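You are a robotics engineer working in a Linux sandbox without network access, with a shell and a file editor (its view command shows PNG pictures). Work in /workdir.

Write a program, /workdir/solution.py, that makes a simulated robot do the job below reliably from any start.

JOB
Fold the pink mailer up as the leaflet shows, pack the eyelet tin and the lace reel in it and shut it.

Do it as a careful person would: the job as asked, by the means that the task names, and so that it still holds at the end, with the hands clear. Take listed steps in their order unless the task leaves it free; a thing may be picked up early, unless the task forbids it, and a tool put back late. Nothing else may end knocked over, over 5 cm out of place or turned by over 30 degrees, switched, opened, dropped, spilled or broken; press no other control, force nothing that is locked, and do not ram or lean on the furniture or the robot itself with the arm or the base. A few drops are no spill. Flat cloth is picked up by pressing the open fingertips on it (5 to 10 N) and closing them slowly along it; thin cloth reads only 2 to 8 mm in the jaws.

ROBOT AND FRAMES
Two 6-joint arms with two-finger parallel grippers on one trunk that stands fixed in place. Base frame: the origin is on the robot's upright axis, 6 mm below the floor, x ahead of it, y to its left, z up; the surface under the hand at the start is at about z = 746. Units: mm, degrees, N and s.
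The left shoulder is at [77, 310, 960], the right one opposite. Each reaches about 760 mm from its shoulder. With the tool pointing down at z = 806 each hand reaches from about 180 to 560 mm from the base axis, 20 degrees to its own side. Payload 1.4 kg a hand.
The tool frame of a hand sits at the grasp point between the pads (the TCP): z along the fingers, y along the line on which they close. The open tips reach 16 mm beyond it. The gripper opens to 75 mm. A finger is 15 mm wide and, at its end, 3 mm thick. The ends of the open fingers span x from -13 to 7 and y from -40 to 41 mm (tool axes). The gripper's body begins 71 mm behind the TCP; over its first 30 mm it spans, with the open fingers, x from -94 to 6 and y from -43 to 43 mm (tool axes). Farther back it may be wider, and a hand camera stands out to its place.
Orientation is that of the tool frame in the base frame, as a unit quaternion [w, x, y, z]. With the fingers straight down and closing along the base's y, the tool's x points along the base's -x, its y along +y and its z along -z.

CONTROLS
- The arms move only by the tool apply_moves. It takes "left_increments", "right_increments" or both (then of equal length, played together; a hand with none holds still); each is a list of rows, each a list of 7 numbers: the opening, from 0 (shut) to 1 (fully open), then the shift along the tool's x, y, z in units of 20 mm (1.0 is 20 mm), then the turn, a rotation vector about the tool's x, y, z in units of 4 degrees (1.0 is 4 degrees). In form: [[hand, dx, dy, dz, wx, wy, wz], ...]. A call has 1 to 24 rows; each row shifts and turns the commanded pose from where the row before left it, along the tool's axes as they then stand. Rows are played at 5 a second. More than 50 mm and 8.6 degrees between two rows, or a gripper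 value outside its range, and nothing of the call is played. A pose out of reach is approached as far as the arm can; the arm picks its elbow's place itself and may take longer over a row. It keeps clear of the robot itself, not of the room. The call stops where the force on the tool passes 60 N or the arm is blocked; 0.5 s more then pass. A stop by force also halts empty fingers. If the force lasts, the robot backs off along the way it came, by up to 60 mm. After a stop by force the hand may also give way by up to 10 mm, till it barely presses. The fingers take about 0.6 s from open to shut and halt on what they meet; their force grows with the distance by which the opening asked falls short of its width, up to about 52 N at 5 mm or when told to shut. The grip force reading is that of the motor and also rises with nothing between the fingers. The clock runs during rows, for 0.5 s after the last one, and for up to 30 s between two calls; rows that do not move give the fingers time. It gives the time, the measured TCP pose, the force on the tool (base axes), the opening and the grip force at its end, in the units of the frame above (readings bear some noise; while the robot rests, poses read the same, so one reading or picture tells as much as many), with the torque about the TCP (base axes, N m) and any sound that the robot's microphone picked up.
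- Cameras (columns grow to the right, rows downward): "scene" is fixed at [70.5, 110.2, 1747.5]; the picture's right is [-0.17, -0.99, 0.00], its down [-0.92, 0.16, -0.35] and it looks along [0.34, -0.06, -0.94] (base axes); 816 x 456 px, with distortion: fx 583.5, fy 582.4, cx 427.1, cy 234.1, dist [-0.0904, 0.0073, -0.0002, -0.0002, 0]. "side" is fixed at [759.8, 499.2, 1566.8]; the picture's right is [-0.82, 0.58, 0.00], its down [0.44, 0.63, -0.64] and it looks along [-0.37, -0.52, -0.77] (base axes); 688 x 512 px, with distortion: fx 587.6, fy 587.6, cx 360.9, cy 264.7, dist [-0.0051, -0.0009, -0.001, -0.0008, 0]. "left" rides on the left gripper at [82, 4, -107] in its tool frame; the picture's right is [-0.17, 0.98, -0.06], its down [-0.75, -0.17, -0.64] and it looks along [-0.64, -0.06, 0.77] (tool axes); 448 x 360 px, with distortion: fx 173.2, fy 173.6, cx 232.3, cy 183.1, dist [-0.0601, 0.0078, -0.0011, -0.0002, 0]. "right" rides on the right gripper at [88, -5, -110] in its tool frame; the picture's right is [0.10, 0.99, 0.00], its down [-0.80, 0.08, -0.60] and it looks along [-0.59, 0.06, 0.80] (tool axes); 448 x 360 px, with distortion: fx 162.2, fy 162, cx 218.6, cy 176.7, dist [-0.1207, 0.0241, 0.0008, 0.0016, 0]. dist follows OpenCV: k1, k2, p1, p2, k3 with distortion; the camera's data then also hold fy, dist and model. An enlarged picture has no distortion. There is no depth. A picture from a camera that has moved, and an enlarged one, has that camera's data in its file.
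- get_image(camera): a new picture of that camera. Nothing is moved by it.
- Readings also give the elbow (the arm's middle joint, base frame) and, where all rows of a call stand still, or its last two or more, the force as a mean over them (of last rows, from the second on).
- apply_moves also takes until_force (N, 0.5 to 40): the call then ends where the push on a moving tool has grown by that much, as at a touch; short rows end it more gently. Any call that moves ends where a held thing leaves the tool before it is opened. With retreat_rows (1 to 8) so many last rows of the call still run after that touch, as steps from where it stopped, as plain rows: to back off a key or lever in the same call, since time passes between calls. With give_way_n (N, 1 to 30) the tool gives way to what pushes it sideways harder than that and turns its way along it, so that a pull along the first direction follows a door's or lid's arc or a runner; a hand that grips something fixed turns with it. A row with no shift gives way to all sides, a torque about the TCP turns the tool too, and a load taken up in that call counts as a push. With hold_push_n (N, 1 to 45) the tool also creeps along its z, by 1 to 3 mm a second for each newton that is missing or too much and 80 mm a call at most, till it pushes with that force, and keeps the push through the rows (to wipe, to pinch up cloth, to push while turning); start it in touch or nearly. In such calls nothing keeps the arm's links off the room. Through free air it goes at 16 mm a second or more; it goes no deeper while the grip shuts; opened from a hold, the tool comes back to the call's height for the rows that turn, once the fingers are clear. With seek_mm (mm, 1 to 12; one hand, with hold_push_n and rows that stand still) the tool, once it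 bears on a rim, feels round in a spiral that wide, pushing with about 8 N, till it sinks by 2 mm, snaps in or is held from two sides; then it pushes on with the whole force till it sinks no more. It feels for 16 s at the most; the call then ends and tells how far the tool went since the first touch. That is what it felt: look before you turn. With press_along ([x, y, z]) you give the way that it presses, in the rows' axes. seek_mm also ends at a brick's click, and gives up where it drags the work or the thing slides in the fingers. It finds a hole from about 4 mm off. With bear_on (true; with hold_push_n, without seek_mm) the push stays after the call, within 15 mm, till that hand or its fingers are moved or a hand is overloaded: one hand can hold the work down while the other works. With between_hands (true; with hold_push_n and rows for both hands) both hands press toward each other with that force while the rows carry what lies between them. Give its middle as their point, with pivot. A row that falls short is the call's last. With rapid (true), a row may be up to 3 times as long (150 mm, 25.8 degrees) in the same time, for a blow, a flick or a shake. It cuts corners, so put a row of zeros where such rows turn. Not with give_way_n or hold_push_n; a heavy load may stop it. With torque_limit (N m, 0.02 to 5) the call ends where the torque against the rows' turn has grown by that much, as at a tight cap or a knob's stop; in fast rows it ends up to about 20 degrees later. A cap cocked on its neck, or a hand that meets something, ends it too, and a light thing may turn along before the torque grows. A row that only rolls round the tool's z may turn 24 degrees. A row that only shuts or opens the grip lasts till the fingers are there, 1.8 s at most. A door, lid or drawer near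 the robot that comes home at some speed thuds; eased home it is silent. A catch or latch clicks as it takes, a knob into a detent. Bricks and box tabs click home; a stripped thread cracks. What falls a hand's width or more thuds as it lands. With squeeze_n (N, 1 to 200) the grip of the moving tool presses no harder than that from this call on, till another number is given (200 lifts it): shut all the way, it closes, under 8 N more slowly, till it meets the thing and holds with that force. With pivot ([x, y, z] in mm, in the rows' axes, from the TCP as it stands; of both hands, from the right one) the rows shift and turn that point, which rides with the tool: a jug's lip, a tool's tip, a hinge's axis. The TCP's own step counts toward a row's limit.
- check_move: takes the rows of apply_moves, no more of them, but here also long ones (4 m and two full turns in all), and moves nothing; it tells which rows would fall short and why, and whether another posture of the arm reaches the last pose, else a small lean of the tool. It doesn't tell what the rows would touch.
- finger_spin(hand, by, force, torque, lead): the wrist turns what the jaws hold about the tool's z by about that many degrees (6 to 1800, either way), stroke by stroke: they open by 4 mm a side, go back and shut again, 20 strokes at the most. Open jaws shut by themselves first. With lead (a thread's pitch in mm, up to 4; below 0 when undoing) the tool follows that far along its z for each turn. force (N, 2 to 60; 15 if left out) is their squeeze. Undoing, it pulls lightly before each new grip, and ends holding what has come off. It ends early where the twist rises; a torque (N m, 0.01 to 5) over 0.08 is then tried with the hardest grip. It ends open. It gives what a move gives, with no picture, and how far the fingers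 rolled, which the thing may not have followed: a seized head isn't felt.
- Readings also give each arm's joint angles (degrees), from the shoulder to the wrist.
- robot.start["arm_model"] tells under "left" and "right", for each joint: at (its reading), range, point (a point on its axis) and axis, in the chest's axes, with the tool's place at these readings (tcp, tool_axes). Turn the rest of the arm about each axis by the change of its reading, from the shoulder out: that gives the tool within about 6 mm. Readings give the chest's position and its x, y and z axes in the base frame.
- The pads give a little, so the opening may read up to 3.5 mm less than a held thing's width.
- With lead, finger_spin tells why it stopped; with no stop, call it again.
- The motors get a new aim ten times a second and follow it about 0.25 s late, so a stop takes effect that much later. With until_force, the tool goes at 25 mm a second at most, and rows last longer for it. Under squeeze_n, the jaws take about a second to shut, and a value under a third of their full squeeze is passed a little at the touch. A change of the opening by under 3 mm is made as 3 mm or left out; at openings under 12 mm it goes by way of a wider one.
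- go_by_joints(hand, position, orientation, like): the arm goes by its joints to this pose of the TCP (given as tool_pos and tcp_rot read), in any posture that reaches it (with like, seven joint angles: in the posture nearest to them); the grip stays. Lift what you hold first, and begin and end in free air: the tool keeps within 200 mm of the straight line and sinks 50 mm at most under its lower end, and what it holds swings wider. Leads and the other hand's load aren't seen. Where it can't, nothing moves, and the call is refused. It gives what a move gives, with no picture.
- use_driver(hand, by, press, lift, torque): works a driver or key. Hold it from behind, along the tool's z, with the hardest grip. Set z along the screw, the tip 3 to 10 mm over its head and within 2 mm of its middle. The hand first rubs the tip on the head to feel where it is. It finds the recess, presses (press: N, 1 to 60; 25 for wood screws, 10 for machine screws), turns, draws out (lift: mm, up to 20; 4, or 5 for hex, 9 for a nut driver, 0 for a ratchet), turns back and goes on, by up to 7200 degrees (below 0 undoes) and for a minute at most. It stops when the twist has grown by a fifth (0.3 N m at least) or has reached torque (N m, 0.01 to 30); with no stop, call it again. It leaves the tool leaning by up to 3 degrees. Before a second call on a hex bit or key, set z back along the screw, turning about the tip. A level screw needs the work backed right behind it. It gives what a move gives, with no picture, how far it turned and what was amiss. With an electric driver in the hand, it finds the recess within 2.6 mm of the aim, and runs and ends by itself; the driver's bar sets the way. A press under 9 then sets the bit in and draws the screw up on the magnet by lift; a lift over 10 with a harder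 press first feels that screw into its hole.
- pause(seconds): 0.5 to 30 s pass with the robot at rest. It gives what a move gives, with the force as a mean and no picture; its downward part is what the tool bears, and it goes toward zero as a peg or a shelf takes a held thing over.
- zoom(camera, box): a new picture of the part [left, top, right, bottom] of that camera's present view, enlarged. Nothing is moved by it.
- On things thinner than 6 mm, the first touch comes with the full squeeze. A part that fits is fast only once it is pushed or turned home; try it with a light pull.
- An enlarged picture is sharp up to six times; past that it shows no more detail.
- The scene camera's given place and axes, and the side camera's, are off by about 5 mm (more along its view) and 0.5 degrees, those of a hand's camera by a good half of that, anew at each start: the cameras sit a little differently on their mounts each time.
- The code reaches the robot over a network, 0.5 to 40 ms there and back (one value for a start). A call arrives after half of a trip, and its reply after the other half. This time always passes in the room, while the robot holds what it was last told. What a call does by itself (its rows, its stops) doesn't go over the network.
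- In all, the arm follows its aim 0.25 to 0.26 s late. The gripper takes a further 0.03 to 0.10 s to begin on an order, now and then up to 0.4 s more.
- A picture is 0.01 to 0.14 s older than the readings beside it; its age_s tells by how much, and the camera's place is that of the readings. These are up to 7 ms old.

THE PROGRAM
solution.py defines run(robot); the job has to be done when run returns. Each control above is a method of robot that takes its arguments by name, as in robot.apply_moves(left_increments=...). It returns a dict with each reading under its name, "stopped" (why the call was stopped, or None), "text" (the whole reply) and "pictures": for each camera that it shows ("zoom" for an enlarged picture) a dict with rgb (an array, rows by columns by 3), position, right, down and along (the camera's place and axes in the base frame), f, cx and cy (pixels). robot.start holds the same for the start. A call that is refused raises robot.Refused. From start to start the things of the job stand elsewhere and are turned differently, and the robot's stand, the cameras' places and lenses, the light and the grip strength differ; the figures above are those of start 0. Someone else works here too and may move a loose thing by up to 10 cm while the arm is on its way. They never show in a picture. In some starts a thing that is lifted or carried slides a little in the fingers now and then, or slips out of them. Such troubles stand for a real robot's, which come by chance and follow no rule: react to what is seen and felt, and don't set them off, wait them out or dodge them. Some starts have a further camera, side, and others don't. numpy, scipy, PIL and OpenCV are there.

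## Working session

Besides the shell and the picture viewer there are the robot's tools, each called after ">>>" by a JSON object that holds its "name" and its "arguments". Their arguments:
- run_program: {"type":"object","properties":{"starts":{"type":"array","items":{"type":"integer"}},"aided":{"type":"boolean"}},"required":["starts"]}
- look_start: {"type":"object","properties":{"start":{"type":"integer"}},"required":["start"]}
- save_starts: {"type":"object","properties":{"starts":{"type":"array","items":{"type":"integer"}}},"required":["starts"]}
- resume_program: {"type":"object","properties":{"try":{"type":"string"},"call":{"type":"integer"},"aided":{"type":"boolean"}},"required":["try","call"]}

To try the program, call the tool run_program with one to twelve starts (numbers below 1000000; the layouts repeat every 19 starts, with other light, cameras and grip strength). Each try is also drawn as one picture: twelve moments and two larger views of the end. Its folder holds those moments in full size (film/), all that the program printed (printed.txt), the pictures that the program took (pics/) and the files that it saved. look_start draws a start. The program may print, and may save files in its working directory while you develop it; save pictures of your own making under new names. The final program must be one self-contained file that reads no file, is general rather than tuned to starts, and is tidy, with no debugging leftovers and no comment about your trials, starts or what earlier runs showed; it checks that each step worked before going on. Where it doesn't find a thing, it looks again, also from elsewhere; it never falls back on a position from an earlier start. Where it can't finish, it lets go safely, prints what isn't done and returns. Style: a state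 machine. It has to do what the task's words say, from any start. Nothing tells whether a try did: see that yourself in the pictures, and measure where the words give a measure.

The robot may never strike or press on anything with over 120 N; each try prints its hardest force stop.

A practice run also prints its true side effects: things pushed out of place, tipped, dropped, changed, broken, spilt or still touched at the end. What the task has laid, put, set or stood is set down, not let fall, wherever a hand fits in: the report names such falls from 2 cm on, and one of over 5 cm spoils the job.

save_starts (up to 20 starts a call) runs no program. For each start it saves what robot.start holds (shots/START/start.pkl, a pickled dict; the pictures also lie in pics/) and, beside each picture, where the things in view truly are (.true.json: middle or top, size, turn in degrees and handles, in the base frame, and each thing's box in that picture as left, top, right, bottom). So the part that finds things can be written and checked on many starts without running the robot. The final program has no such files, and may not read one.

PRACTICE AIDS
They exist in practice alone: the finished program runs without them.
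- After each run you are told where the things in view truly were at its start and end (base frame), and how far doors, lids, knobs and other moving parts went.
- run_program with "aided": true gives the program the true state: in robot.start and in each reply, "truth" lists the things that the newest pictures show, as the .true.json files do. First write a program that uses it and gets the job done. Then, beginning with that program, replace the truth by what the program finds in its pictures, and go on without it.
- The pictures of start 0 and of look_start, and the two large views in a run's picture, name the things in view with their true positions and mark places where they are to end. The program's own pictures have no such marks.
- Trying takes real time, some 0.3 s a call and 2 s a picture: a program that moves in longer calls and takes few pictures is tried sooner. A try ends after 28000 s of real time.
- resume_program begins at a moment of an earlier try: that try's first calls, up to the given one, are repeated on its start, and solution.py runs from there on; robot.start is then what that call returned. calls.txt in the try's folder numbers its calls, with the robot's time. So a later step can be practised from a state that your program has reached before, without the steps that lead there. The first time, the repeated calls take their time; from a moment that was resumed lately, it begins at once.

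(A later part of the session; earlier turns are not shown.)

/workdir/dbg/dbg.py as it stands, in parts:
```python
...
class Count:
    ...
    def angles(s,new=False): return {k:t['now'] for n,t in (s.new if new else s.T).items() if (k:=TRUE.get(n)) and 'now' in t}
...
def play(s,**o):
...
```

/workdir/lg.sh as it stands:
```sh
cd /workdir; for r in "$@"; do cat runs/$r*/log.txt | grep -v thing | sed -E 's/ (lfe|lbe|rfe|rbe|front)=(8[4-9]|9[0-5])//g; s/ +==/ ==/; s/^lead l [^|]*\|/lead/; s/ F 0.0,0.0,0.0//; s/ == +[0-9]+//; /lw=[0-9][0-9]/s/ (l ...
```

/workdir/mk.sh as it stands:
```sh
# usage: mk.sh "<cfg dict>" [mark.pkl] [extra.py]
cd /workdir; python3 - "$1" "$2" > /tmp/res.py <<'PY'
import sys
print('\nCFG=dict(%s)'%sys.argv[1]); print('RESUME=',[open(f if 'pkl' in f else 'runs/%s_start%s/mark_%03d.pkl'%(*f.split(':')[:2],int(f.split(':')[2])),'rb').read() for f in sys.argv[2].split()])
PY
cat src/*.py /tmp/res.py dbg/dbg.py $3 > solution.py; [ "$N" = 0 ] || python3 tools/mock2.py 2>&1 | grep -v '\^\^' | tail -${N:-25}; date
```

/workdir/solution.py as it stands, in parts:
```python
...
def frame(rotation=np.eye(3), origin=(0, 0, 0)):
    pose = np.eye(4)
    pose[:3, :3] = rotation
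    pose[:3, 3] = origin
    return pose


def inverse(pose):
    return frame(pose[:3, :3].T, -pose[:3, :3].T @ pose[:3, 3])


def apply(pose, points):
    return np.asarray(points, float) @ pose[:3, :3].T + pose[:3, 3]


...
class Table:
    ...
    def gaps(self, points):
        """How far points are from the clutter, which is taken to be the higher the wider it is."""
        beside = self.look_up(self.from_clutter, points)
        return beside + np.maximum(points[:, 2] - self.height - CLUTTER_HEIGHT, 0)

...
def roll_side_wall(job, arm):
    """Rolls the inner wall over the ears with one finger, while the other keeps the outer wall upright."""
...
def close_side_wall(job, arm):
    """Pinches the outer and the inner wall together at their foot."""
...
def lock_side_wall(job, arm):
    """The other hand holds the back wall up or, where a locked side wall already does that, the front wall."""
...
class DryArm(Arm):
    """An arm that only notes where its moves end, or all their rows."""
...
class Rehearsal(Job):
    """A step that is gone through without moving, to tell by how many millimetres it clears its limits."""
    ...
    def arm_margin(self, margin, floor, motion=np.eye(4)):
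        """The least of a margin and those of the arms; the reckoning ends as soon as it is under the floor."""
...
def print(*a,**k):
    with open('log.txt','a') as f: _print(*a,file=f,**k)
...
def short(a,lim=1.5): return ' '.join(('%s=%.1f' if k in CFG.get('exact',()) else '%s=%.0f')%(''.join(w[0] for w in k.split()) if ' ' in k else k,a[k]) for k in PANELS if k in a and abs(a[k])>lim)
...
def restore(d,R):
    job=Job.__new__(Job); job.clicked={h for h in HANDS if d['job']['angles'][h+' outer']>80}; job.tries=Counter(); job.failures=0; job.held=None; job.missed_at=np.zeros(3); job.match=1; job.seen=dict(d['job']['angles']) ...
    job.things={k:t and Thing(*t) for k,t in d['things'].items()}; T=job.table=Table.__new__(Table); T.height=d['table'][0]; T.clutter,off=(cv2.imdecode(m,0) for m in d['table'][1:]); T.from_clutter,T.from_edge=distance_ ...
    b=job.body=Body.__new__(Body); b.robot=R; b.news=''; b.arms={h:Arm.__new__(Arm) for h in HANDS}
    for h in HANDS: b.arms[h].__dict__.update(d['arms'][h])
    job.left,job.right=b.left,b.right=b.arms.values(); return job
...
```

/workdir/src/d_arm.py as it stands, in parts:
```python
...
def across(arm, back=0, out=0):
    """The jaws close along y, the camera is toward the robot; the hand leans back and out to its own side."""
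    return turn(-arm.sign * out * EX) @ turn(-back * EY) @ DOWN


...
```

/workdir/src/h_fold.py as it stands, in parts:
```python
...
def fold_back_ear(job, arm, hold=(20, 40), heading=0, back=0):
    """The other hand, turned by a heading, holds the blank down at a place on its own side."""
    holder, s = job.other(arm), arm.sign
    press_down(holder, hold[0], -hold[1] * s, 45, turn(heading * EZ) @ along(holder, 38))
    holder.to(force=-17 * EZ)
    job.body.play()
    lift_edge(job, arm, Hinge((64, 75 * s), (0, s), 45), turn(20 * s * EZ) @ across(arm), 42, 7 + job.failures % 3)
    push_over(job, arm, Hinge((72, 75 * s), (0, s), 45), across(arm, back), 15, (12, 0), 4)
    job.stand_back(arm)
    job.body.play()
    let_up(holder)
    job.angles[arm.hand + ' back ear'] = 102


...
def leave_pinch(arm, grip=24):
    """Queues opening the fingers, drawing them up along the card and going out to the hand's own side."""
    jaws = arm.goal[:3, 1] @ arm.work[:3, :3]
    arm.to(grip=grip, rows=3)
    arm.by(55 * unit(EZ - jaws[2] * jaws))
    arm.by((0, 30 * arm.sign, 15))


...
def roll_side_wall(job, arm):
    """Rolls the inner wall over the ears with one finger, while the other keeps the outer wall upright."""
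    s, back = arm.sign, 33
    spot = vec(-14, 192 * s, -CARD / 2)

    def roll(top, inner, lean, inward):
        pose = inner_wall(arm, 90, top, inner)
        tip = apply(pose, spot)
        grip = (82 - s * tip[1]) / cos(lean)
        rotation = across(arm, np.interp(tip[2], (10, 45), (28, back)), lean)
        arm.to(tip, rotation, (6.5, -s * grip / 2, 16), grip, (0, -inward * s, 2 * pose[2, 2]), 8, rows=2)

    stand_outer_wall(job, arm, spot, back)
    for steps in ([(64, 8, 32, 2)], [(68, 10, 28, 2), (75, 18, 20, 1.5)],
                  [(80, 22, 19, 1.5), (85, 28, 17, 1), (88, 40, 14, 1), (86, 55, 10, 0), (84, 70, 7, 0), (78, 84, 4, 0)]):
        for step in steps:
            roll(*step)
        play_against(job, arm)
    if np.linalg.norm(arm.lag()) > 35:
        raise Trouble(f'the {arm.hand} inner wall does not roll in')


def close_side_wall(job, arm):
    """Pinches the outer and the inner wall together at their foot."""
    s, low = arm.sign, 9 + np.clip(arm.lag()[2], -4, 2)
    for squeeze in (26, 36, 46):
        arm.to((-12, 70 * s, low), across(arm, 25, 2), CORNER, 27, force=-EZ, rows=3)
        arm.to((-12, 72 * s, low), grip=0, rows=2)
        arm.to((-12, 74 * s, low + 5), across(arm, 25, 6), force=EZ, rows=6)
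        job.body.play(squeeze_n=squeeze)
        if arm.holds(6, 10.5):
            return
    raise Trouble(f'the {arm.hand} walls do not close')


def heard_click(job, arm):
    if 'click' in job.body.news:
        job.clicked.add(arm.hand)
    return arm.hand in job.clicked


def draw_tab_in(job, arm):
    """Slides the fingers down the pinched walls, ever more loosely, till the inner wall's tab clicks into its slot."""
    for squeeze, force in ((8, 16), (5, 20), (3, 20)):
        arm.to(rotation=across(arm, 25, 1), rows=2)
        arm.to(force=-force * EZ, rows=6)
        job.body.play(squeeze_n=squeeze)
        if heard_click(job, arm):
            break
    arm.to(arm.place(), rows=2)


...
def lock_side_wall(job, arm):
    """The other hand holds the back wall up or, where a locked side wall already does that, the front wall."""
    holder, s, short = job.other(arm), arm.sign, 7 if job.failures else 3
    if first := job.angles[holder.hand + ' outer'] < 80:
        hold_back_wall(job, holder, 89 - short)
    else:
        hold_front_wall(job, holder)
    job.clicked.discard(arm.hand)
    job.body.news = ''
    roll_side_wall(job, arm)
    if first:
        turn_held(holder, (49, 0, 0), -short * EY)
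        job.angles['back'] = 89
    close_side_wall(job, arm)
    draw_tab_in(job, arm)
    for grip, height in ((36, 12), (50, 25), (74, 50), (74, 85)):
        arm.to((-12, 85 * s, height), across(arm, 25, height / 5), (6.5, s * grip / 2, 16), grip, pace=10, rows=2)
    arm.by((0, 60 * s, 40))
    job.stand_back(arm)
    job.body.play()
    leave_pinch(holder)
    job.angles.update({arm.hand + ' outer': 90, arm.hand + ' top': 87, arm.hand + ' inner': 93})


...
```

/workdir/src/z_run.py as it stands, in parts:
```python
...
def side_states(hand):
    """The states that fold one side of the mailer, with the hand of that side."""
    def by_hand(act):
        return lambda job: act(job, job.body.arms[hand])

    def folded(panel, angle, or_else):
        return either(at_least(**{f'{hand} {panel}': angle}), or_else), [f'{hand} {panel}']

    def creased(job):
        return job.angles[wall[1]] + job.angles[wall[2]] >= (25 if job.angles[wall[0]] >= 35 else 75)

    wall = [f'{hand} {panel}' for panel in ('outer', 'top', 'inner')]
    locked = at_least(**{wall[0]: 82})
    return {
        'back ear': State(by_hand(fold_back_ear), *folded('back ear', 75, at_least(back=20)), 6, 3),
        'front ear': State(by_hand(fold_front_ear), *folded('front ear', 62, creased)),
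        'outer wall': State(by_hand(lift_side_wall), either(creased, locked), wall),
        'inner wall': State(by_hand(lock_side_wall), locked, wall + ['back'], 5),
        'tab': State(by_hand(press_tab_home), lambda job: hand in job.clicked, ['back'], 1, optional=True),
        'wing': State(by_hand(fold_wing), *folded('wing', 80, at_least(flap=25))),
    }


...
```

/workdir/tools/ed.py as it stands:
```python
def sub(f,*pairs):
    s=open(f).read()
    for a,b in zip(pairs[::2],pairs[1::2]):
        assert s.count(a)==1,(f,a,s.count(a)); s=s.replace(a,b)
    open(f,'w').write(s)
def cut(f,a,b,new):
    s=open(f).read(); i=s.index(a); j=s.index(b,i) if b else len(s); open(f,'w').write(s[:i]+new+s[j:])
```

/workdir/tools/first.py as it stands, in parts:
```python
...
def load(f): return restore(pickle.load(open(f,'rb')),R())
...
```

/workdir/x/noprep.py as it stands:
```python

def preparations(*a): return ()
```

```bash
cd /workdir && N=0 sh mk.sh "" && cat > /tmp/lk.py <<'E'
import sys,pickle,os; sys.path[:0]=['/workdir','/workdir/tools']; os.chdir('/tmp')
import solution as S, numpy as np, hand as H
class R: Refused=FloatingPointError
for f,h in (('105_start56/mark_385','right'),('100_start26/mark_465','left')):
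    job=S.restore(pickle.load(open('/workdir/runs/%s.pkl'%f,'rb')),R()); job.failures=0
    reh=S.Rehearsal(job,lambda j:S.lock_side_wall(j,j.body.arms[h]))
    back=S.inverse(job.mailer)
    print(f,job.mailer[:3,3].round(),S.short(job.angles))
    for y in (-60,0,40): print(y,[round(reh.arm_margin(10,-99,S.frame(origin=(x,y,job.mailer[2,3]))@back)) for x in range(360,461,10)])
    # gaps
    d=S.DryArm(job.body.arms[h],True)
    class J: pass
    reh2=S.Rehearsal(job,lambda j:(S.roll_side_wall(j,j.body.arms[h]),S.close_side_wall(j,j.body.arms[h])))
    for st in reh2.stages:
        for arm,goal,pt,grip,*_ in st:
            if arm.hand==h:
                P=back@goal; o=[]
                for b,lid,flap in ((89,0,0),(91,5,0),(89,3,40)):
                    g=H.gaps(P,round(grip/3)*3,dict(back=b,lid=lid,flap=flap,front=86),lim=40); o.append([g.get(k,40) for k in ('lid',h+' wing','flap')])
                print(S.apply(P,pt).round(),o,g.get('front'))
E
python3 /tmp/lk.py | uniq
```

```text
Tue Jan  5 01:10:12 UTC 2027
105_start56/mark_385 [410. -27. 733.] front=88 back=87 lid=4 flap=4 lfe=100 lbe=93 lw=8 lo=89 lt=77 li=13 rfe=103 rbe=99 rw=8 ro=52 rt=51 ri=8
-60 [-32, -22, -13, -4, 5, 10, 10, 10, 10, 10, 10]
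0 [-29, -20, -11, -2, 7, 10, 10, 10, 10, 10, 10]
40 [-27, -18, -9, 0, 9, 10, 10, 10, 10, 10, 10]
[ -14. -116.  153.] [[40, 40, 40], [40, 40, 40], [40, 40, 40]] None
[ -14. -116.   93.] [[40, 40, 40], [40, 40, 40], [40, 40, 40]] None
[-14. -99.  98.] [[40, 40, 40], [40, 38, 40], [40, 40, 40]] None
[-14. -84.  99.] [[40, 40, 40], [40, 37, 40], [40, 40, 40]] None
[-14. -69.  98.] [[40, 40, 40], [40, 36, 40], [40, 40, 40]] None
[-14. -55.  94.] [[40, 40, 40], [34, 34, 36], [40, 40, 31]] None
[-14. -42.  88.] [[40, 40, 40], [31, 30, 31], [39, 37, 26]] None
[-14. -29.  80.] [[31, 34, 27], [21, 25, 17], [28, 31, 15]] 30
[-14. -27.  75.] [[28, 29, 22], [18, 23, 9], [24, 27, 7]] 29
[-14. -26.  62.] [[23, 23, 20], [13, 15, 4], [19, 20, -1]] 26
[-14. -26.  54.] [[21, 21, 20], [8, 11, 5], [16, 18, 2]] 24
[-14. -28.  45.] [[20, 20, 20], [6, 10, 6], [15, 17, 4]] 22
[-14. -34.  34.] [[17, 16, 20], [4, 6, 7], [12, 13, 8]] 17
[-14. -41.  27.] [[15, 14, 20], [3, 4, 8], [10, 11, 10]] 15
[-14. -50.  21.] [[13, 13, 21], [2, 3, 13], [9, 9, 12]] 13
[-14. -56.  19.] [[12, 12, 22], [2, 2, 13], [9, 9, 13]] 12
[-12. -70.   9.] [[2, 2, 18], [-1, -1, 8], [-1, -1, 13]] 14
[-12. -72.   9.] [[2, 2, 18], [-1, -1, 8], [-1, -1, 13]] 14
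[-12. -74.  14.] [[5, 2, 15], [1, -1, 2], [1, -1, 9]] 16
100_start26/mark_465 [394. -31. 731.] front=84 back=34 lid=8 flap=44 lfe=103 lbe=92 lw=10 lo=50 lt=44 li=9 rfe=99 rbe=92 rw=4 ro=6 rt=-2 ri=-8
-60 [-30, -21, -12, -3, 5, -3, -12, -32, -32, -32, -33]
0 [-32, -23, -14, -8, -20, -32, -32, -32, -37, -46, -55]
40 [-34, -25, -25, -32, -32, -32, -37, -46, -54, -63, -72]
[-14. 124. 152.] [[40, 40, 40], [40, 40, 40], [40, 40, 40]] None
[-14. 124.  92.] [[40, 40, 40], [40, 40, 40], [40, 40, 40]] None
[-14. 107.  99.] [[40, 40, 40], [40, 39, 40], [40, 40, 40]] None
[-14.  91. 101.] [[40, 40, 40], [40, 38, 40], [40, 40, 40]] None
[-14.  75. 101.] [[40, 40, 40], [40, 37, 40], [40, 40, 40]] None
[-14.  59.  98.] [[40, 40, 40], [36, 35, 38], [40, 40, 33]] None
[-14.  45.  92.] [[40, 40, 40], [31, 32, 32], [40, 39, 25]] None
[-14.  29.  80.] [[31, 34, 27], [21, 25, 17], [28, 31, 15]] 30
[-14.  27.  75.] [[28, 29, 22], [18, 23, 9], [24, 27, 7]] 29
[-14.  26.  62.] [[23, 23, 20], [13, 15, 4], [19, 20, -1]] 26
[-14.  26.  54.] [[21, 21, 20], [8, 11, 5], [16, 18, 2]] 24
[-14.  28.  45.] [[20, 20, 20], [6, 10, 6], [15, 17, 4]] 22
[-14.  34.  34.] [[17, 16, 20], [4, 6, 7], [12, 13, 8]] 17
[-14.  41.  27.] [[15, 14, 20], [3, 4, 8], [10, 11, 10]] 15
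[-14.  50.  21.] [[13, 13, 21], [2, 3, 13], [9, 9, 12]] 13
[-14.  56.  19.] [[12, 12, 22], [2, 2, 13], [9, 9, 13]] 12
[-12.  70.   9.] [[2, 2, 18], [-1, -1, 8], [-1, -1, 13]] 14
[-12.  72.   9.] [[2, 2, 18], [-1, -1, 8], [-1, -1, 13]] 14
[-12.  74.  14.] [[5, 2, 15], [1, -1, 2], [1, -1, 9]] 16
```

```bash
cd /workdir && cp solution.py /tmp/sol_new.py && sed -i 's/s, back = arm.sign, 33/s, back = arm.sign, 25/; s/(10, 45), (28, back)/(10, 45), (25, back)/; s/vec(-14, 192/vec(-12, 192/' solution.py && python3 /tmp/lk.py | grep -v '^\[' ; cp /tmp/sol_new.py solution.py
N=0 sh mk.sh "trace=['shut','lock'],once=['shut','lock'],cams=('own','other'),fresh=0" "105:23:459 105:27:574 105:56:385 100:26:465" x/noprep.py
```

```text
105_start56/mark_385 [410. -27. 733.] front=88 back=87 lid=4 flap=4 lfe=100 lbe=93 lw=8 lo=89 lt=77 li=13 rfe=103 rbe=99 rw=8 ro=52 rt=51 ri=8
-60 [-32, -22, -13, -4, 5, 10, 10, 10, 10, 10, 10]
0 [-29, -20, -11, -2, 7, 10, 10, 10, 10, 10, 10]
40 [-27, -18, -9, 0, 9, 10, 10, 10, 10, 10, 10]
100_start26/mark_465 [394. -31. 731.] front=84 back=34 lid=8 flap=44 lfe=103 lbe=92 lw=10 lo=50 lt=44 li=9 rfe=99 rbe=92 rw=4 ro=6 rt=-2 ri=-8
-60 [-30, -21, -12, -3, 5, -3, -12, -32, -32, -32, -33]
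0 [-32, -23, -14, -8, -20, -32, -32, -32, -37, -46, -55]
40 [-34, -25, -25, -32, -32, -32, -37, -46, -54, -63, -72]
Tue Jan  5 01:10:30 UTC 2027
```

>>> {"name": "resume_program", "arguments": {"try": "105_start56", "call": 385, "aided": true}}

```text
start 56: the program ran to its end; ended at 847 s after 42 calls; force stops 0; side effects: none; picture: runs/111_start56/film.png
truly, at the start (base frame, mm): pink mailer middle [304.0, 71.0, 734.0], turned -125.0 degrees; eyelet tin middle [524.0, 195.0, 742.0], turned -126.0 degrees; pink mailer inside top [307.0, 69.0, 736.0], turned -125.0 degrees; lace reel middle [372.0, -297.0, 742.0], turned 16.0 degrees; pink mailer left front ear middle [295.0, 195.0, 734.0], turned to -0.0 degrees (shut 90.0, open 0.0); pink mailer right wall top middle [221.0, -45.0, 734.0], turned to -0.0 degrees (shut 90.0, open 0.0); pink mailer right back ear middle [312.0, -52.0, 734.0], turned to 0.0 degrees (shut 90.0, open 0.0); pink mailer right inner wall middle [202.0, -72.0, 734.0], turned to -0.0 degrees (shut 90.0, open 0.0); pink mailer right outer wall middle [241.0, -18.0, 734.0], turned to -0.0 degrees (shut 90.0, open 0.0); pink mailer left outer wall middle [366.0, 161.0, 734.0], turned to -0.0 degrees (shut 90.0, open 0.0); pink mailer front wall middle [239.0, 117.0, 734.0], turned to 0.0 degrees (shut 90.0, open 0.0); pink mailer left wall top middle [386.0, 188.0, 734.0], turned to -0.0 degrees (shut 90.0, open 0.0); pink mailer right lid wing middle [381.0, -92.0, 734.0], turned to 0.0 degrees (shut 90.0, open 0.0); pink mailer left inner wall middle [405.0, 215.0, 734.0], turned to -0.0 degrees (shut 90.0, open 0.0); pink mailer left back ear middle [423.0, 105.0, 734.0], turned to 0.0 degrees (shut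 90.0, open 0.0); pink mailer right front ear middle [184.0, 38.0, 734.0], turned to -0.0 degrees (shut 90.0, open 0.0)
truly, at the end (base frame, mm): pink mailer middle [401.0, -16.0, 734.0], turned -89.0 degrees; eyelet tin middle [524.0, 195.0, 742.0], turned -126.0 degrees; pink mailer inside top [405.0, -16.0, 736.0], turned -89.0 degrees; lace reel middle [510.0, -296.0, 742.0], turned 15.0 degrees; pink mailer left lid wing middle [451.0, 74.0, 843.0], turned to -1.2 degrees (shut 90.0, open 0.0); book page middle [388.0, 314.0, 747.0], turned -105.0 degrees; pink mailer right lid wing middle [453.0, -104.0, 843.0], turned to 0.2 degrees (shut 90.0, open 0.0); pink mailer left wall top middle [400.0, 60.0, 796.0], turned to 86.5 degrees (shut 90.0, open 0.0); board rest middle [343.0, 326.0, 738.0], turned -105.0 degrees; pink mailer right wall top middle [402.0, -91.0, 796.0], turned to 80.3 degrees (shut 90.0, open 0.0); pink mailer left outer wall middle [400.0, 63.0, 765.0], turned to 89.5 degrees (shut 90.0, open 0.0); pink mailer left inner wall middle [400.0, 56.0, 766.0], turned to 92.8 degrees (shut 90.0, open 0.0); pink mailer right outer wall middle [402.0, -94.0, 765.0], turned to 89.6 degrees (shut 90.0, open 0.0); thumb nut middle [544.0, 310.0, 739.0], turned 60.0 degrees; pink mailer right inner wall middle [402.0, -87.0, 767.0], turned to 98.9 degrees (shut 90.0, open 0.0); pink mailer right front ear middle [374.0, -91.0, 764.0], turned to 89.4 degrees (shut 90.0, open 0.0)
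truly, parts that move: pink mailer left front ear turns from 90 (shut) to 0 (open) degrees: -0 at the start, -0 to 89.4 on the way, 89.4 at the end; pink mailer right wall top turns from 90 (shut) to 0 (open) degrees: -0 at the start, -0 to 98.6 on the way, 80.3 at the end; pink mailer right back ear turns from 90 (shut) to 0 (open) degrees: 0 at the start, 0 to 99.8 on the way, 89.4 at the end; pink mailer right inner wall turns from 90 (shut) to 0 (open) degrees: -0 at the start, -0 to 108.7 on the way, 98.9 at the end; pink mailer right outer wall turns from 90 (shut) to 0 (open) degrees: -0 at the start, -0 to 90.7 on the way, 89.6 at the end; pink mailer left outer wall turns from 90 (shut) to 0 (open) degrees: -0 at the start, -0 to 89.5 on the way, 89.5 at the end; pink mailer front wall turns from 90 (shut) to 0 (open) degrees: 0 at the start, 0 to 89 on the way, 89 at the end; pink mailer left wall top turns from 90 (shut) to 0 (open) degrees: -0 at the start, -0 to 86.5 on the way, 86.5 at the end
```

>>> {"name": "resume_program", "arguments": {"try": "100_start26", "call": 465, "aided": true}}

```text
start 26: the program ran to its end; ended at 942 s after 47 calls; force stops 0; side effects: none; picture: runs/112_start26/film.png
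truly, at the start (base frame, mm): pink mailer middle [268.0, -76.0, 735.0], turned -128.0 degrees; eyelet tin middle [466.0, 153.0, 742.0], turned 123.0 degrees; pink mailer inside top [271.0, -79.0, 736.0], turned -128.0 degrees; lace reel middle [230.0, -335.0, 742.0], turned -101.0 degrees; pink mailer left front ear middle [266.0, 48.0, 735.0], turned to -0.0 degrees (shut 90.0, open 0.0); pink mailer left outer wall middle [335.0, 9.0, 735.0], turned to -0.0 degrees (shut 90.0, open 0.0); pink mailer left wall top middle [356.0, 36.0, 735.0], turned to -0.0 degrees (shut 90.0, open 0.0); pink mailer front wall middle [206.0, -27.0, 735.0], turned to 0.0 degrees (shut 90.0, open 0.0); pink mailer left inner wall middle [377.0, 62.0, 735.0], turned to -0.0 degrees (shut 90.0, open 0.0); pink mailer right lid wing middle [336.0, -244.0, 735.0], turned to 0.0 degrees (shut 90.0, open 0.0); pink mailer right back ear middle [269.0, -200.0, 735.0], turned to 0.0 degrees (shut 90.0, open 0.0); pink mailer left back ear middle [389.0, -49.0, 735.0], turned to 0.0 degrees (shut 90.0, open 0.0); pink mailer back wall middle [330.0, -126.0, 735.0], turned to -0.0 degrees (shut 90.0, open 0.0); pink mailer right wall top middle [179.0, -189.0, 735.0], turned to -0.0 degrees (shut 90.0, open 0.0); pink mailer lid middle [391.0, -174.0, 735.0], turned to -0.0 degrees (shut 90.0, open 0.0); pink mailer right outer wall middle [200.0, -162.0, 735.0], turned to -0.0 degrees (shut 90.0, open 0.0)
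truly, at the end (base frame, mm): pink mailer middle [378.0, -26.0, 735.0], turned -94.0 degrees; eyelet tin middle [523.0, 170.0, 742.0], turned 163.0 degrees; pink mailer inside top [382.0, -26.0, 736.0], turned -94.0 degrees; lace reel middle [230.0, -335.0, 742.0], turned -101.0 degrees; book page middle [387.0, 262.0, 747.0], turned -98.0 degrees; pink mailer right lid wing middle [437.0, -119.0, 842.0], turned to 0.0 degrees (shut 90.0, open 0.0); pink mailer right inner wall middle [365.0, -201.0, 736.0], turned to 1.1 degrees (shut 90.0, open 0.0); pink mailer left lid wing middle [450.0, 59.0, 841.0], turned to -1.3 degrees (shut 90.0, open 0.0); board rest middle [340.0, 269.0, 738.0], turned -98.0 degrees; thumb nut middle [516.0, 239.0, 739.0], turned 58.0 degrees; pink mailer right wall top middle [367.0, -168.0, 735.0], turned to 1.1 degrees (shut 90.0, open 0.0); pink mailer left wall top middle [383.0, 49.0, 797.0], turned to 76.3 degrees (shut 90.0, open 0.0); book page middle [294.0, 276.0, 747.0], turned -98.0 degrees; thumb nut middle [437.0, 349.0, 739.0], turned 22.0 degrees; pink mailer right back ear middle [405.0, -106.0, 767.0], turned to 82.3 degrees (shut 90.0, open 0.0); pink mailer left outer wall middle [383.0, 53.0, 765.0], turned to 89.6 degrees (shut 90.0, open 0.0)
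truly, parts that move: pink mailer left front ear turns from 90 (shut) to 0 (open) degrees: -0 at the start, -25.7 to 172 on the way, 89.4 at the end; pink mailer left outer wall turns from 90 (shut) to 0 (open) degrees: -0 at the start, -0 to 91 on the way, 89.6 at the end; pink mailer left wall top turns from 90 (shut) to 0 (open) degrees: -0 at the start, -0 to 92 on the way, 76.3 at the end; pink mailer front wall turns from 90 (shut) to 0 (open) degrees: 0 at the start, 0 to 145.7 on the way, 83.5 at the end; pink mailer left inner wall turns from 90 (shut) to 0 (open) degrees: -0 at the start, -0 to 109.5 on the way, 102.9 at the end; pink mailer right lid wing turns from 90 (shut) to 0 (open) degrees: 0 at the start, 0 to 0 on the way, 0 at the end; pink mailer right back ear turns from 90 (shut) to 0 (open) degrees: 0 at the start, 0 to 172 on the way, 82.3 at the end; pink mailer left back ear turns from 90 (shut) to 0 (open) degrees: 0 at the start, 0 to 172 on the way, 89.4 at the end
```

```bash
cd /workdir && sh lg.sh 111 112
```

```text
MARK 385 lock the right inner wall t=807
hold_fro l -51,40,41 off 2,2,1 w46 | [-1.  2.  0.] 1  back=89 lo=90 lt=86 li=93 rfe=100 rbe=100 rt=55
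pinch l -52,40,41 off 1,4,-1 w3 | [1. 2. 3.] 1 3 back=89 lo=90 lt=86 li=93 rfe=100 rbe=100 rt=55
hold_fro l -52,40,41 off -1,5,-2 F 0.0,0.0,-8.0 w3 | [1. 2. 3.] 1 3 back=89 lo=90 lt=86 li=93 rfe=100 rbe=100 rt=55
stand_ou r -14,-116,93 off 3,1,-1 w74 | [0. 2. 3.] 1 3 back=89 lo=90 lt=86 li=93 rfe=100 rbe=100 ro=50 rt=55
play_aga l -52,40,41 off -1,3,-2 F 0.0,-2.0,-8.0 w3 | r -14,-29,80 off -1,1,-3 F -0.0,2.0,-1.9 w62 | [0. 2. 3.] 1 3 back=89 lo=90 lt=86 li=93 rfe=100 rbe=100 ro=90 rt=72 ri=4
play_aga l -52,40,41 off -1,4,-2 F 0.0,-1.5,-8.0 w3 | r -14,-26,62 off -0,-0,-3 F -0.0,1.5,-2.0 w59 | [0. 2. 3.] 1 3 back=89 lo=90 lt=86 li=93 rfe=100 rbe=100 ro=91 rt=89 ri=6
play_aga l -52,40,41 off -1,5,-2 F 0.0,-0.0,-8.0 w3 | r -14,-56,19 off 6,1,4 F 0.0,0.0,-0.6 w25 | [1. 3. 1.] 2  back=89 lo=90 lt=86 li=93 ro=90 rt=99 ri=58
close_si r -12,-74,10 off 6,-2,6 F 0.0,0.0,1.0 w10 | [3. 4. 1.] 1 1 back=89 lo=90 lt=86 li=93 ro=90 rt=71 ri=109
draw_tab r -12,-74,10 off 1,-2,2 F 0.0,0.0,-16.0 w9 | [2. 4. 0.] 1  back=89 lo=90 lt=86 li=93 ro=90 rt=77 ri=104
draw_tab r -12,-74,10 off 0,-3,1 F 0.0,0.0,-20.0 w9 | [2. 4. 0.] 1  back=89 lo=90 lt=86 li=93 ro=90 rt=77 ri=104
draw_tab r -12,-74,10 off 1,-3,1 F 0.0,0.0,-20.0 w9 | [2. 4. 0.] 1  back=89 lo=90 lt=86 li=93 ro=90 rt=77 ri=104
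  TEXT 419 ['heard: click']
lock_sid r 20,-230,130 off 2,3,1 w74 | [2. 4. 3.] 1 3 back=89 lo=90 lt=86 li=93 ro=90 rt=80 ri=99
  see 427 (410,-22,1) back=86 ro=91 rt=2 ri=39 TRUE lw=-1 rw=0 MATCH 0.78
MARK 427 end t=847
MARK 465 lock the left inner wall t=901
take_bac r 65,-71,46 off 1,-0,1 w30 | [ 0. -2.  0.] 0  front=83 back=38 lid=5 flap=40 rfe=98
pinch r 65,-75,46 off 3,-3,-0 w3 | [ 0. -2.  1.] 0 1 front=83 back=38 lid=5 flap=40 rfe=98
swing_ba r 21,-75,40 off 0,-1,1 F -0.8,-0.0,-0.6 w3 | [-6. -3.  0.] 1  front=83 back=91 lid=4 flap=40 rfe=98
hold_bac r 22,-83,40 off 1,-2,1 F -0.8,-0.0,-0.6 w3 | [-6. -3.  0.] 1 1 front=83 back=92 lid=4 flap=40 rfe=98 rbe=75
  see 480 (388,-32,-4) back=89 TRUE rbe=75 POSE [-0. -2.  0.] -0 tilt 1
stand_ou l -14,124,92 off 1,3,3 w74 | r 30,-82,42 off 0,-2,0 F -0.8,0.0,-0.6 w3 | [-0. -2.  0.] -0  back=85 lid=4 lo=48 lt=53 rfe=98 rbe=75
play_aga l -14,29,80 off -4,1,-3 F -0.0,-2.0,-1.9 w63 | r 30,-82,42 off -1,2,1 F -0.8,2.0,-0.6 w3 | [-2. -1.  1.] 2 1 front=83 lfe=102 lo=89 lt=72 li=4 rfe=98 rbe=76
play_aga l -14,26,62 off -4,1,-2 F -0.0,-1.5,-2.0 w61 | r 30,-82,42 off -0,1,1 F -0.8,1.5,-0.6 w3 | [-3. -1.  1.] 2 1 front=83 back=84 lfe=102 lo=90 lt=88 li=6 rfe=98 rbe=76
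play_aga l -14,56,19 off 4,-4,4 F 0.0,0.0,-0.6 w29 | r 30,-82,42 off 1,-1,1 F -0.8,-0.0,-0.6 w3 | [-1. -2.  0.] 1  front=83 back=84 lo=90 lt=92 li=62 rfe=98 rbe=76
close_si l -12,74,10 off 4,0,2 F 0.0,0.0,1.0 w10 | r 28,-82,41 off 1,-0,2 F -0.8,-0.0,-0.6 w2 | [ 1. -1.  0.] -0  back=88 lo=90 lt=70 li=110 rfe=98 rbe=74
draw_tab l -12,74,10 off -1,4,-1 F 0.0,0.0,-16.0 w9 | [-1.  0.  0.] -0  back=87 lo=90 lt=74 li=106 rfe=98 rbe=74
draw_tab l -12,74,10 off -2,4,-2 F 0.0,0.0,-20.0 w9 | [-1.  0.  0.] -0  back=87 lo=90 lt=74 li=106 rfe=98 rbe=74
draw_tab l -12,74,10 off -2,5,-2 F 0.0,0.0,-20.0 w9 | [-1.  0.  0.] -0  back=87 lo=90 lt=74 li=106 rfe=98 rbe=74
lock_sid l 16,231,130 off 1,0,6 w74 | [1. 1. 0.] -1  back=87 flap=37 li=103 rfe=98 rbe=73
  see 512 (387,-30,-4) back=76 lo=88 lt=87 li=99
MARK 512 end t=942
```

```bash
cd /workdir; for k in 29 30 34 50 44 45 43 21 27; do echo $k $(cat runs/105_start$k/printed.txt | tail -2 | cut -c1-250); done; grep -h -B3 'click' runs/105_start*/log.txt | grep -E 'MARK|click' | sed -E 's/ t=.*//; s/TEXT [0-9]+//; s/MARK [0-9]+//' | tr '\n' ' ' | sed "s/\['heard: click'\]/CLICK;/g; s/  */ /g" | cut -c1-1800
```

```text
29 left: [] front=89 back=91 lid=92 flap=88 lfe=90 lbe=89 lw=89 lo=90 lt=95 li=85 rfe=89 rbe=90 rw=91 ro=90 rt=81 ri=98
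30 left: [] front=89 back=91 lid=92 flap=88 lfe=89 lbe=89 lw=91 lo=90 lt=95 li=84 rfe=89 rbe=89 rw=92 ro=90 rt=88 ri=91
34 left: [] front=89 back=91 lid=92 flap=88 lfe=89 lbe=89 lw=91 lo=90 lt=95 li=84 rfe=90 rbe=90 rw=92 ro=90 rt=86 ri=93
50 left: [] front=89 back=91 lid=92 flap=88 lfe=90 lbe=90 lw=90 lo=90 lt=89 li=90 rfe=89 rbe=89 rw=90 ro=90 rt=81 ri=98
44 left: [] front=89 back=91 lid=92 flap=88 lfe=90 lbe=90 lw=90 lo=90 lt=87 li=93 rfe=90 rbe=89 rw=90 ro=90 rt=87 ri=93
45 left: [] front=89 back=91 lid=92 flap=88 lfe=90 lbe=90 lw=90 lo=90 lt=95 li=84 rfe=90 rbe=89 rw=90 ro=90 rt=88 ri=92
43 left: [] front=89 back=91 lid=92 flap=88 lfe=89 lbe=89 lw=89 lo=90 lt=95 li=84 rfe=90 rbe=90 rw=93 ro=90 rt=87 ri=92
21 left: [] front=89 back=91 lid=89 flap=91 lfe=90 lbe=90 lw=91 lo=90 lt=88 li=91 rfe=89 rbe=89 rw=90 ro=90 rt=89 ri=90
27 left: ['stand the lid up'] front=89 back=91 lid=87 flap=92 lfe=90 lbe=90 lw=90 lo=90 lt=94 li=86 rfe=89 rbe=89 rw=90 ro=90 rt=89 ri=91
 press the left tab home CLICK; lock the right inner wall press the right tab home CLICK; press the left tab home CLICK; lock the right inner wall press the right tab home CLICK; press the left tab home CLICK; raise the right outer wall lock the right inner wall CLICK; press the left tab home CLICK; lock the right inner wall CLICK; press the left tab home CLICK; raise the right outer wall lock the right inner wall CLICK; press the left tab home CLICK; lock the right inner wall press the right tab home CLICK; press the left tab home CLICK; lock the right inner wall press the right tab home CLICK; press the left tab home CLICK; lock the right inner wall press the right tab home CLICK; press the left tab home CLICK; lock the right inner wall press the right tab home CLICK; press the left tab home CLICK; lock the right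 inner wall press the right tab home CLICK; press the left tab home CLICK; raise the right outer wall lock the right inner wall CLICK; press the left tab home CLICK; 
```

```bash
cd /workdir && python3 - <<'E'
exec(open('tools/ed.py').read())
sub('src/z_run.py',
"""    wall = [f'{hand} {panel}' for""","""    def seated(job):
        return hand in job.clicked and job.tries[f'press the {hand} tab home'] > 0

    wall = [f'{hand} {panel}' for""",
"lambda job: hand in job.clicked, ['back']","seated, ['back']")
sub('src/h_fold.py',
"(10, 45), (28, back)","(10, 45), (29, back)",
"across(arm, 25, 2)","across(arm, 29, 2)",
"across(arm, 25, 6)","across(arm, 29, 6)",
"across(arm, 25, 1)","across(arm, 29, 1)",
"across(arm, 25, height / 5)","across(arm, 31, height / 5)",
"""    job.body.play()
    leave_pinch(holder)
    job.angles.update({arm.hand + ' outer': 90""","""    job.body.play()
    heard_click(job, arm)
    leave_pinch(holder)
    job.angles.update({arm.hand + ' outer': 90""")
E
N=0 sh mk.sh "trace=['shut','lock'],once=['shut','lock'],cams=('own','other'),fresh=0" "105:23:459 105:27:574 105:56:385 105:56:397 105:56:416 100:26:465" x/noprep.py; python3 /tmp/lk.py | grep -v '^\['; python3 tools/sum.py 105_start56 385 500
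```

```text
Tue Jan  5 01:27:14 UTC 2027
105_start56/mark_385 [410. -27. 733.] front=88 back=87 lid=4 flap=4 lfe=100 lbe=93 lw=8 lo=89 lt=77 li=13 rfe=103 rbe=99 rw=8 ro=52 rt=51 ri=8
-60 [-43, -34, -25, -16, -7, 2, 10, 10, 10, 10, 10]
0 [-39, -30, -21, -12, -3, 5, 10, 10, 10, 10, 10]
40 [-37, -28, -19, -10, -2, 7, 10, 10, 10, 10, 10]
100_start26/mark_465 [394. -31. 731.] front=84 back=34 lid=8 flap=44 lfe=103 lbe=92 lw=10 lo=50 lt=44 li=9 rfe=99 rbe=92 rw=4 ro=6 rt=-2 ri=-8
-60 [-40, -31, -22, -13, -4, -3, -12, -32, -32, -32, -33]
0 [-42, -34, -25, -16, -20, -32, -32, -32, -37, -46, -55]
40 [-45, -36, -27, -32, -32, -32, -37, -46, -54, -63, -72]
## 105_start56 left: ['lock the right inner wall'] front=88 back=88 lfe=89 lbe=89 lo=90 lt=86 li=93 rfe=89 rbe=89 ro=52 rt=28 ri=77
385 lock R inner !! R inner does not roll in in roll_side_wall (413,-11,3) back=84 ro=49 rt=98 ri=4 TRUE lw=-1 rw=0; 397 lock R inner [stopped in row 5 (R hand): held thing L tool; (403,-9,3) back=84 ro=51 rt=60 ri=48 TRUE lw=-1 rw=-1 POSE [-0 3 0] -1 tilt 0; 416 lock R inner (396,-12,2) back=84 ro=54 rt=32 ri=72 TRUE lw=-1 rw=-1 POSE [-1 3 0] 0 tilt 0 | (410,-30,0); 431 shift | (L,None) (404,-28,1) TRUE rw=-1 POSE [0 4 0] -0 tilt 0 | (410,-30,0); 440 lock R inner [stopped in row 12 (R hand): held thing L tool; (396,-28,1) back=84 ro=52 rt=24 ri=84 TRUE lw=-1 rw=-1 | (410,-30,0); 457 shift | (L,None) (404,-32,0) TRUE rw=-1 | (410,-30,0); 466 lock R inner [stopped in row 4 (R hand): held thing L tool; (399,-27,1) back=84 ro=51 rt=38 ri=73 TRUE rw=-1 POSE [-1 3 0] -0 tilt 0; 485 end
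```

>>> {"name": "resume_program", "arguments": {"try": "100_start26", "call": 465, "aided": true}}

```text
start 26: the program ran to its end; ended at 940 s after 44 calls; force stops 0; side effects: none; picture: runs/113_start26/film.png
truly, at the start (base frame, mm): pink mailer middle [268.0, -76.0, 735.0], turned -128.0 degrees; eyelet tin middle [466.0, 153.0, 742.0], turned 123.0 degrees; pink mailer inside top [271.0, -79.0, 736.0], turned -128.0 degrees; lace reel middle [230.0, -335.0, 742.0], turned -101.0 degrees; pink mailer left front ear middle [266.0, 48.0, 735.0], turned to -0.0 degrees (shut 90.0, open 0.0); pink mailer left outer wall middle [335.0, 9.0, 735.0], turned to -0.0 degrees (shut 90.0, open 0.0); pink mailer left wall top middle [356.0, 36.0, 735.0], turned to -0.0 degrees (shut 90.0, open 0.0); pink mailer front wall middle [206.0, -27.0, 735.0], turned to 0.0 degrees (shut 90.0, open 0.0); pink mailer left inner wall middle [377.0, 62.0, 735.0], turned to -0.0 degrees (shut 90.0, open 0.0); pink mailer right lid wing middle [336.0, -244.0, 735.0], turned to 0.0 degrees (shut 90.0, open 0.0); pink mailer right back ear middle [269.0, -200.0, 735.0], turned to 0.0 degrees (shut 90.0, open 0.0); pink mailer left back ear middle [389.0, -49.0, 735.0], turned to 0.0 degrees (shut 90.0, open 0.0); pink mailer back wall middle [330.0, -126.0, 735.0], turned to -0.0 degrees (shut 90.0, open 0.0); pink mailer right wall top middle [179.0, -189.0, 735.0], turned to -0.0 degrees (shut 90.0, open 0.0); pink mailer lid middle [391.0, -174.0, 735.0], turned to -0.0 degrees (shut 90.0, open 0.0); pink mailer right outer wall middle [200.0, -162.0, 735.0], turned to -0.0 degrees (shut 90.0, open 0.0)
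truly, at the end (base frame, mm): pink mailer middle [393.0, -29.0, 735.0], turned -92.0 degrees; eyelet tin middle [523.0, 170.0, 742.0], turned 163.0 degrees; pink mailer inside top [397.0, -29.0, 736.0], turned -92.0 degrees; lace reel middle [230.0, -335.0, 742.0], turned -101.0 degrees; book page middle [387.0, 262.0, 747.0], turned -98.0 degrees; pink mailer right inner wall middle [386.0, -204.0, 736.0], turned to 1.1 degrees (shut 90.0, open 0.0); pink mailer right lid wing middle [440.0, -120.0, 843.0], turned to -0.6 degrees (shut 90.0, open 0.0); pink mailer left lid wing middle [447.0, 58.0, 843.0], turned to -1.4 degrees (shut 90.0, open 0.0); board rest middle [340.0, 269.0, 738.0], turned -98.0 degrees; pink mailer right wall top middle [387.0, -172.0, 735.0], turned to 1.1 degrees (shut 90.0, open 0.0); thumb nut middle [516.0, 239.0, 739.0], turned 58.0 degrees; pink mailer left wall top middle [396.0, 46.0, 796.0], turned to 79.9 degrees (shut 90.0, open 0.0); book page middle [294.0, 276.0, 747.0], turned -98.0 degrees; pink mailer right outer wall middle [389.0, -138.0, 735.0], turned to 0.1 degrees (shut 90.0, open 0.0); thumb nut middle [437.0, 349.0, 739.0], turned 22.0 degrees; pink mailer right back ear middle [419.0, -108.0, 765.0], turned to 82.4 degrees (shut 90.0, open 0.0)
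truly, parts that move: pink mailer left front ear turns from 90 (shut) to 0 (open) degrees: -0 at the start, -0 to 101.6 on the way, 89.4 at the end; pink mailer left outer wall turns from 90 (shut) to 0 (open) degrees: -0 at the start, -0 to 90.5 on the way, 89.7 at the end; pink mailer left wall top turns from 90 (shut) to 0 (open) degrees: -0 at the start, -0 to 92 on the way, 79.9 at the end; pink mailer front wall turns from 90 (shut) to 0 (open) degrees: 0 at the start, 0 to 88.5 on the way, 88.5 at the end; pink mailer left inner wall turns from 90 (shut) to 0 (open) degrees: -0 at the start, -0 to 110.3 on the way, 99.3 at the end; pink mailer right lid wing turns from 90 (shut) to 0 (open) degrees: 0 at the start, -0.6 to 0 on the way, -0.6 at the end; pink mailer right back ear turns from 90 (shut) to 0 (open) degrees: 0 at the start, 0 to 91 on the way, 82.4 at the end; pink mailer left back ear turns from 90 (shut) to 0 (open) degrees: 0 at the start, 0 to 91.1 on the way, 89.4 at the end
```

>>> {"name": "resume_program", "arguments": {"try": "105_start56", "call": 416, "aided": true}}

```text
start 56: the program ran to its end; ended at 928 s after 42 calls; force stops 0; side effects: none; picture: runs/114_start56/film.png
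truly, at the start (base frame, mm): pink mailer middle [304.0, 71.0, 734.0], turned -125.0 degrees; eyelet tin middle [524.0, 195.0, 742.0], turned -126.0 degrees; pink mailer inside top [307.0, 69.0, 736.0], turned -125.0 degrees; lace reel middle [372.0, -297.0, 742.0], turned 16.0 degrees; pink mailer left front ear middle [295.0, 195.0, 734.0], turned to -0.0 degrees (shut 90.0, open 0.0); pink mailer right wall top middle [221.0, -45.0, 734.0], turned to -0.0 degrees (shut 90.0, open 0.0); pink mailer right back ear middle [312.0, -52.0, 734.0], turned to 0.0 degrees (shut 90.0, open 0.0); pink mailer right inner wall middle [202.0, -72.0, 734.0], turned to -0.0 degrees (shut 90.0, open 0.0); pink mailer right outer wall middle [241.0, -18.0, 734.0], turned to -0.0 degrees (shut 90.0, open 0.0); pink mailer left outer wall middle [366.0, 161.0, 734.0], turned to -0.0 degrees (shut 90.0, open 0.0); pink mailer front wall middle [239.0, 117.0, 734.0], turned to 0.0 degrees (shut 90.0, open 0.0); pink mailer left wall top middle [386.0, 188.0, 734.0], turned to -0.0 degrees (shut 90.0, open 0.0); pink mailer right lid wing middle [381.0, -92.0, 734.0], turned to 0.0 degrees (shut 90.0, open 0.0); pink mailer left inner wall middle [405.0, 215.0, 734.0], turned to -0.0 degrees (shut 90.0, open 0.0); pink mailer left back ear middle [423.0, 105.0, 734.0], turned to 0.0 degrees (shut 90.0, open 0.0); pink mailer right front ear middle [184.0, 38.0, 734.0], turned to -0.0 degrees (shut 90.0, open 0.0)
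truly, at the end (base frame, mm): pink mailer middle [388.0, -3.0, 734.0], turned -87.0 degrees; eyelet tin middle [524.0, 195.0, 742.0], turned -126.0 degrees; pink mailer inside top [392.0, -3.0, 736.0], turned -87.0 degrees; lace reel middle [510.0, -296.0, 742.0], turned 15.0 degrees; book page middle [388.0, 314.0, 747.0], turned -105.0 degrees; pink mailer right wall top middle [393.0, -120.0, 786.0], turned to 27.8 degrees (shut 90.0, open 0.0); pink mailer left lid wing middle [437.0, 88.0, 842.0], turned to -1.2 degrees (shut 90.0, open 0.0); pink mailer right lid wing middle [445.0, -90.0, 842.0], turned to -0.8 degrees (shut 90.0, open 0.0); pink mailer right inner wall middle [392.0, -94.0, 802.0], turned to 75.3 degrees (shut 90.0, open 0.0); board rest middle [343.0, 326.0, 738.0], turned -105.0 degrees; pink mailer right outer wall middle [392.0, -100.0, 758.0], turned to 51.6 degrees (shut 90.0, open 0.0); pink mailer left wall top middle [384.0, 72.0, 796.0], turned to 86.5 degrees (shut 90.0, open 0.0); thumb nut middle [544.0, 310.0, 739.0], turned 60.0 degrees; pink mailer left outer wall middle [384.0, 75.0, 765.0], turned to 89.5 degrees (shut 90.0, open 0.0); pink mailer right back ear middle [420.0, -77.0, 764.0], turned to 89.7 degrees (shut 90.0, open 0.0); book page middle [298.0, 338.0, 747.0], turned -105.0 degrees
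truly, parts that move: pink mailer left front ear turns from 90 (shut) to 0 (open) degrees: -0 at the start, -0 to 89.4 on the way, 89.4 at the end; pink mailer right wall top turns from 90 (shut) to 0 (open) degrees: -0 at the start, -5.6 to 90.8 on the way, 27.8 at the end; pink mailer right back ear turns from 90 (shut) to 0 (open) degrees: 0 at the start, 0 to 99.8 on the way, 89.7 at the end; pink mailer right inner wall turns from 90 (shut) to 0 (open) degrees: -0 at the start, -0 to 131 on the way, 75.3 at the end; pink mailer right outer wall turns from 90 (shut) to 0 (open) degrees: -0 at the start, -0 to 90.4 on the way, 51.6 at the end; pink mailer left outer wall turns from 90 (shut) to 0 (open) degrees: -0 at the start, -0 to 89.5 on the way, 89.5 at the end; pink mailer front wall turns from 90 (shut) to 0 (open) degrees: 0 at the start, 0 to 90.4 on the way, 89.5 at the end; pink mailer left wall top turns from 90 (shut) to 0 (open) degrees: -0 at the start, -0 to 86.5 on the way, 86.5 at the end
```

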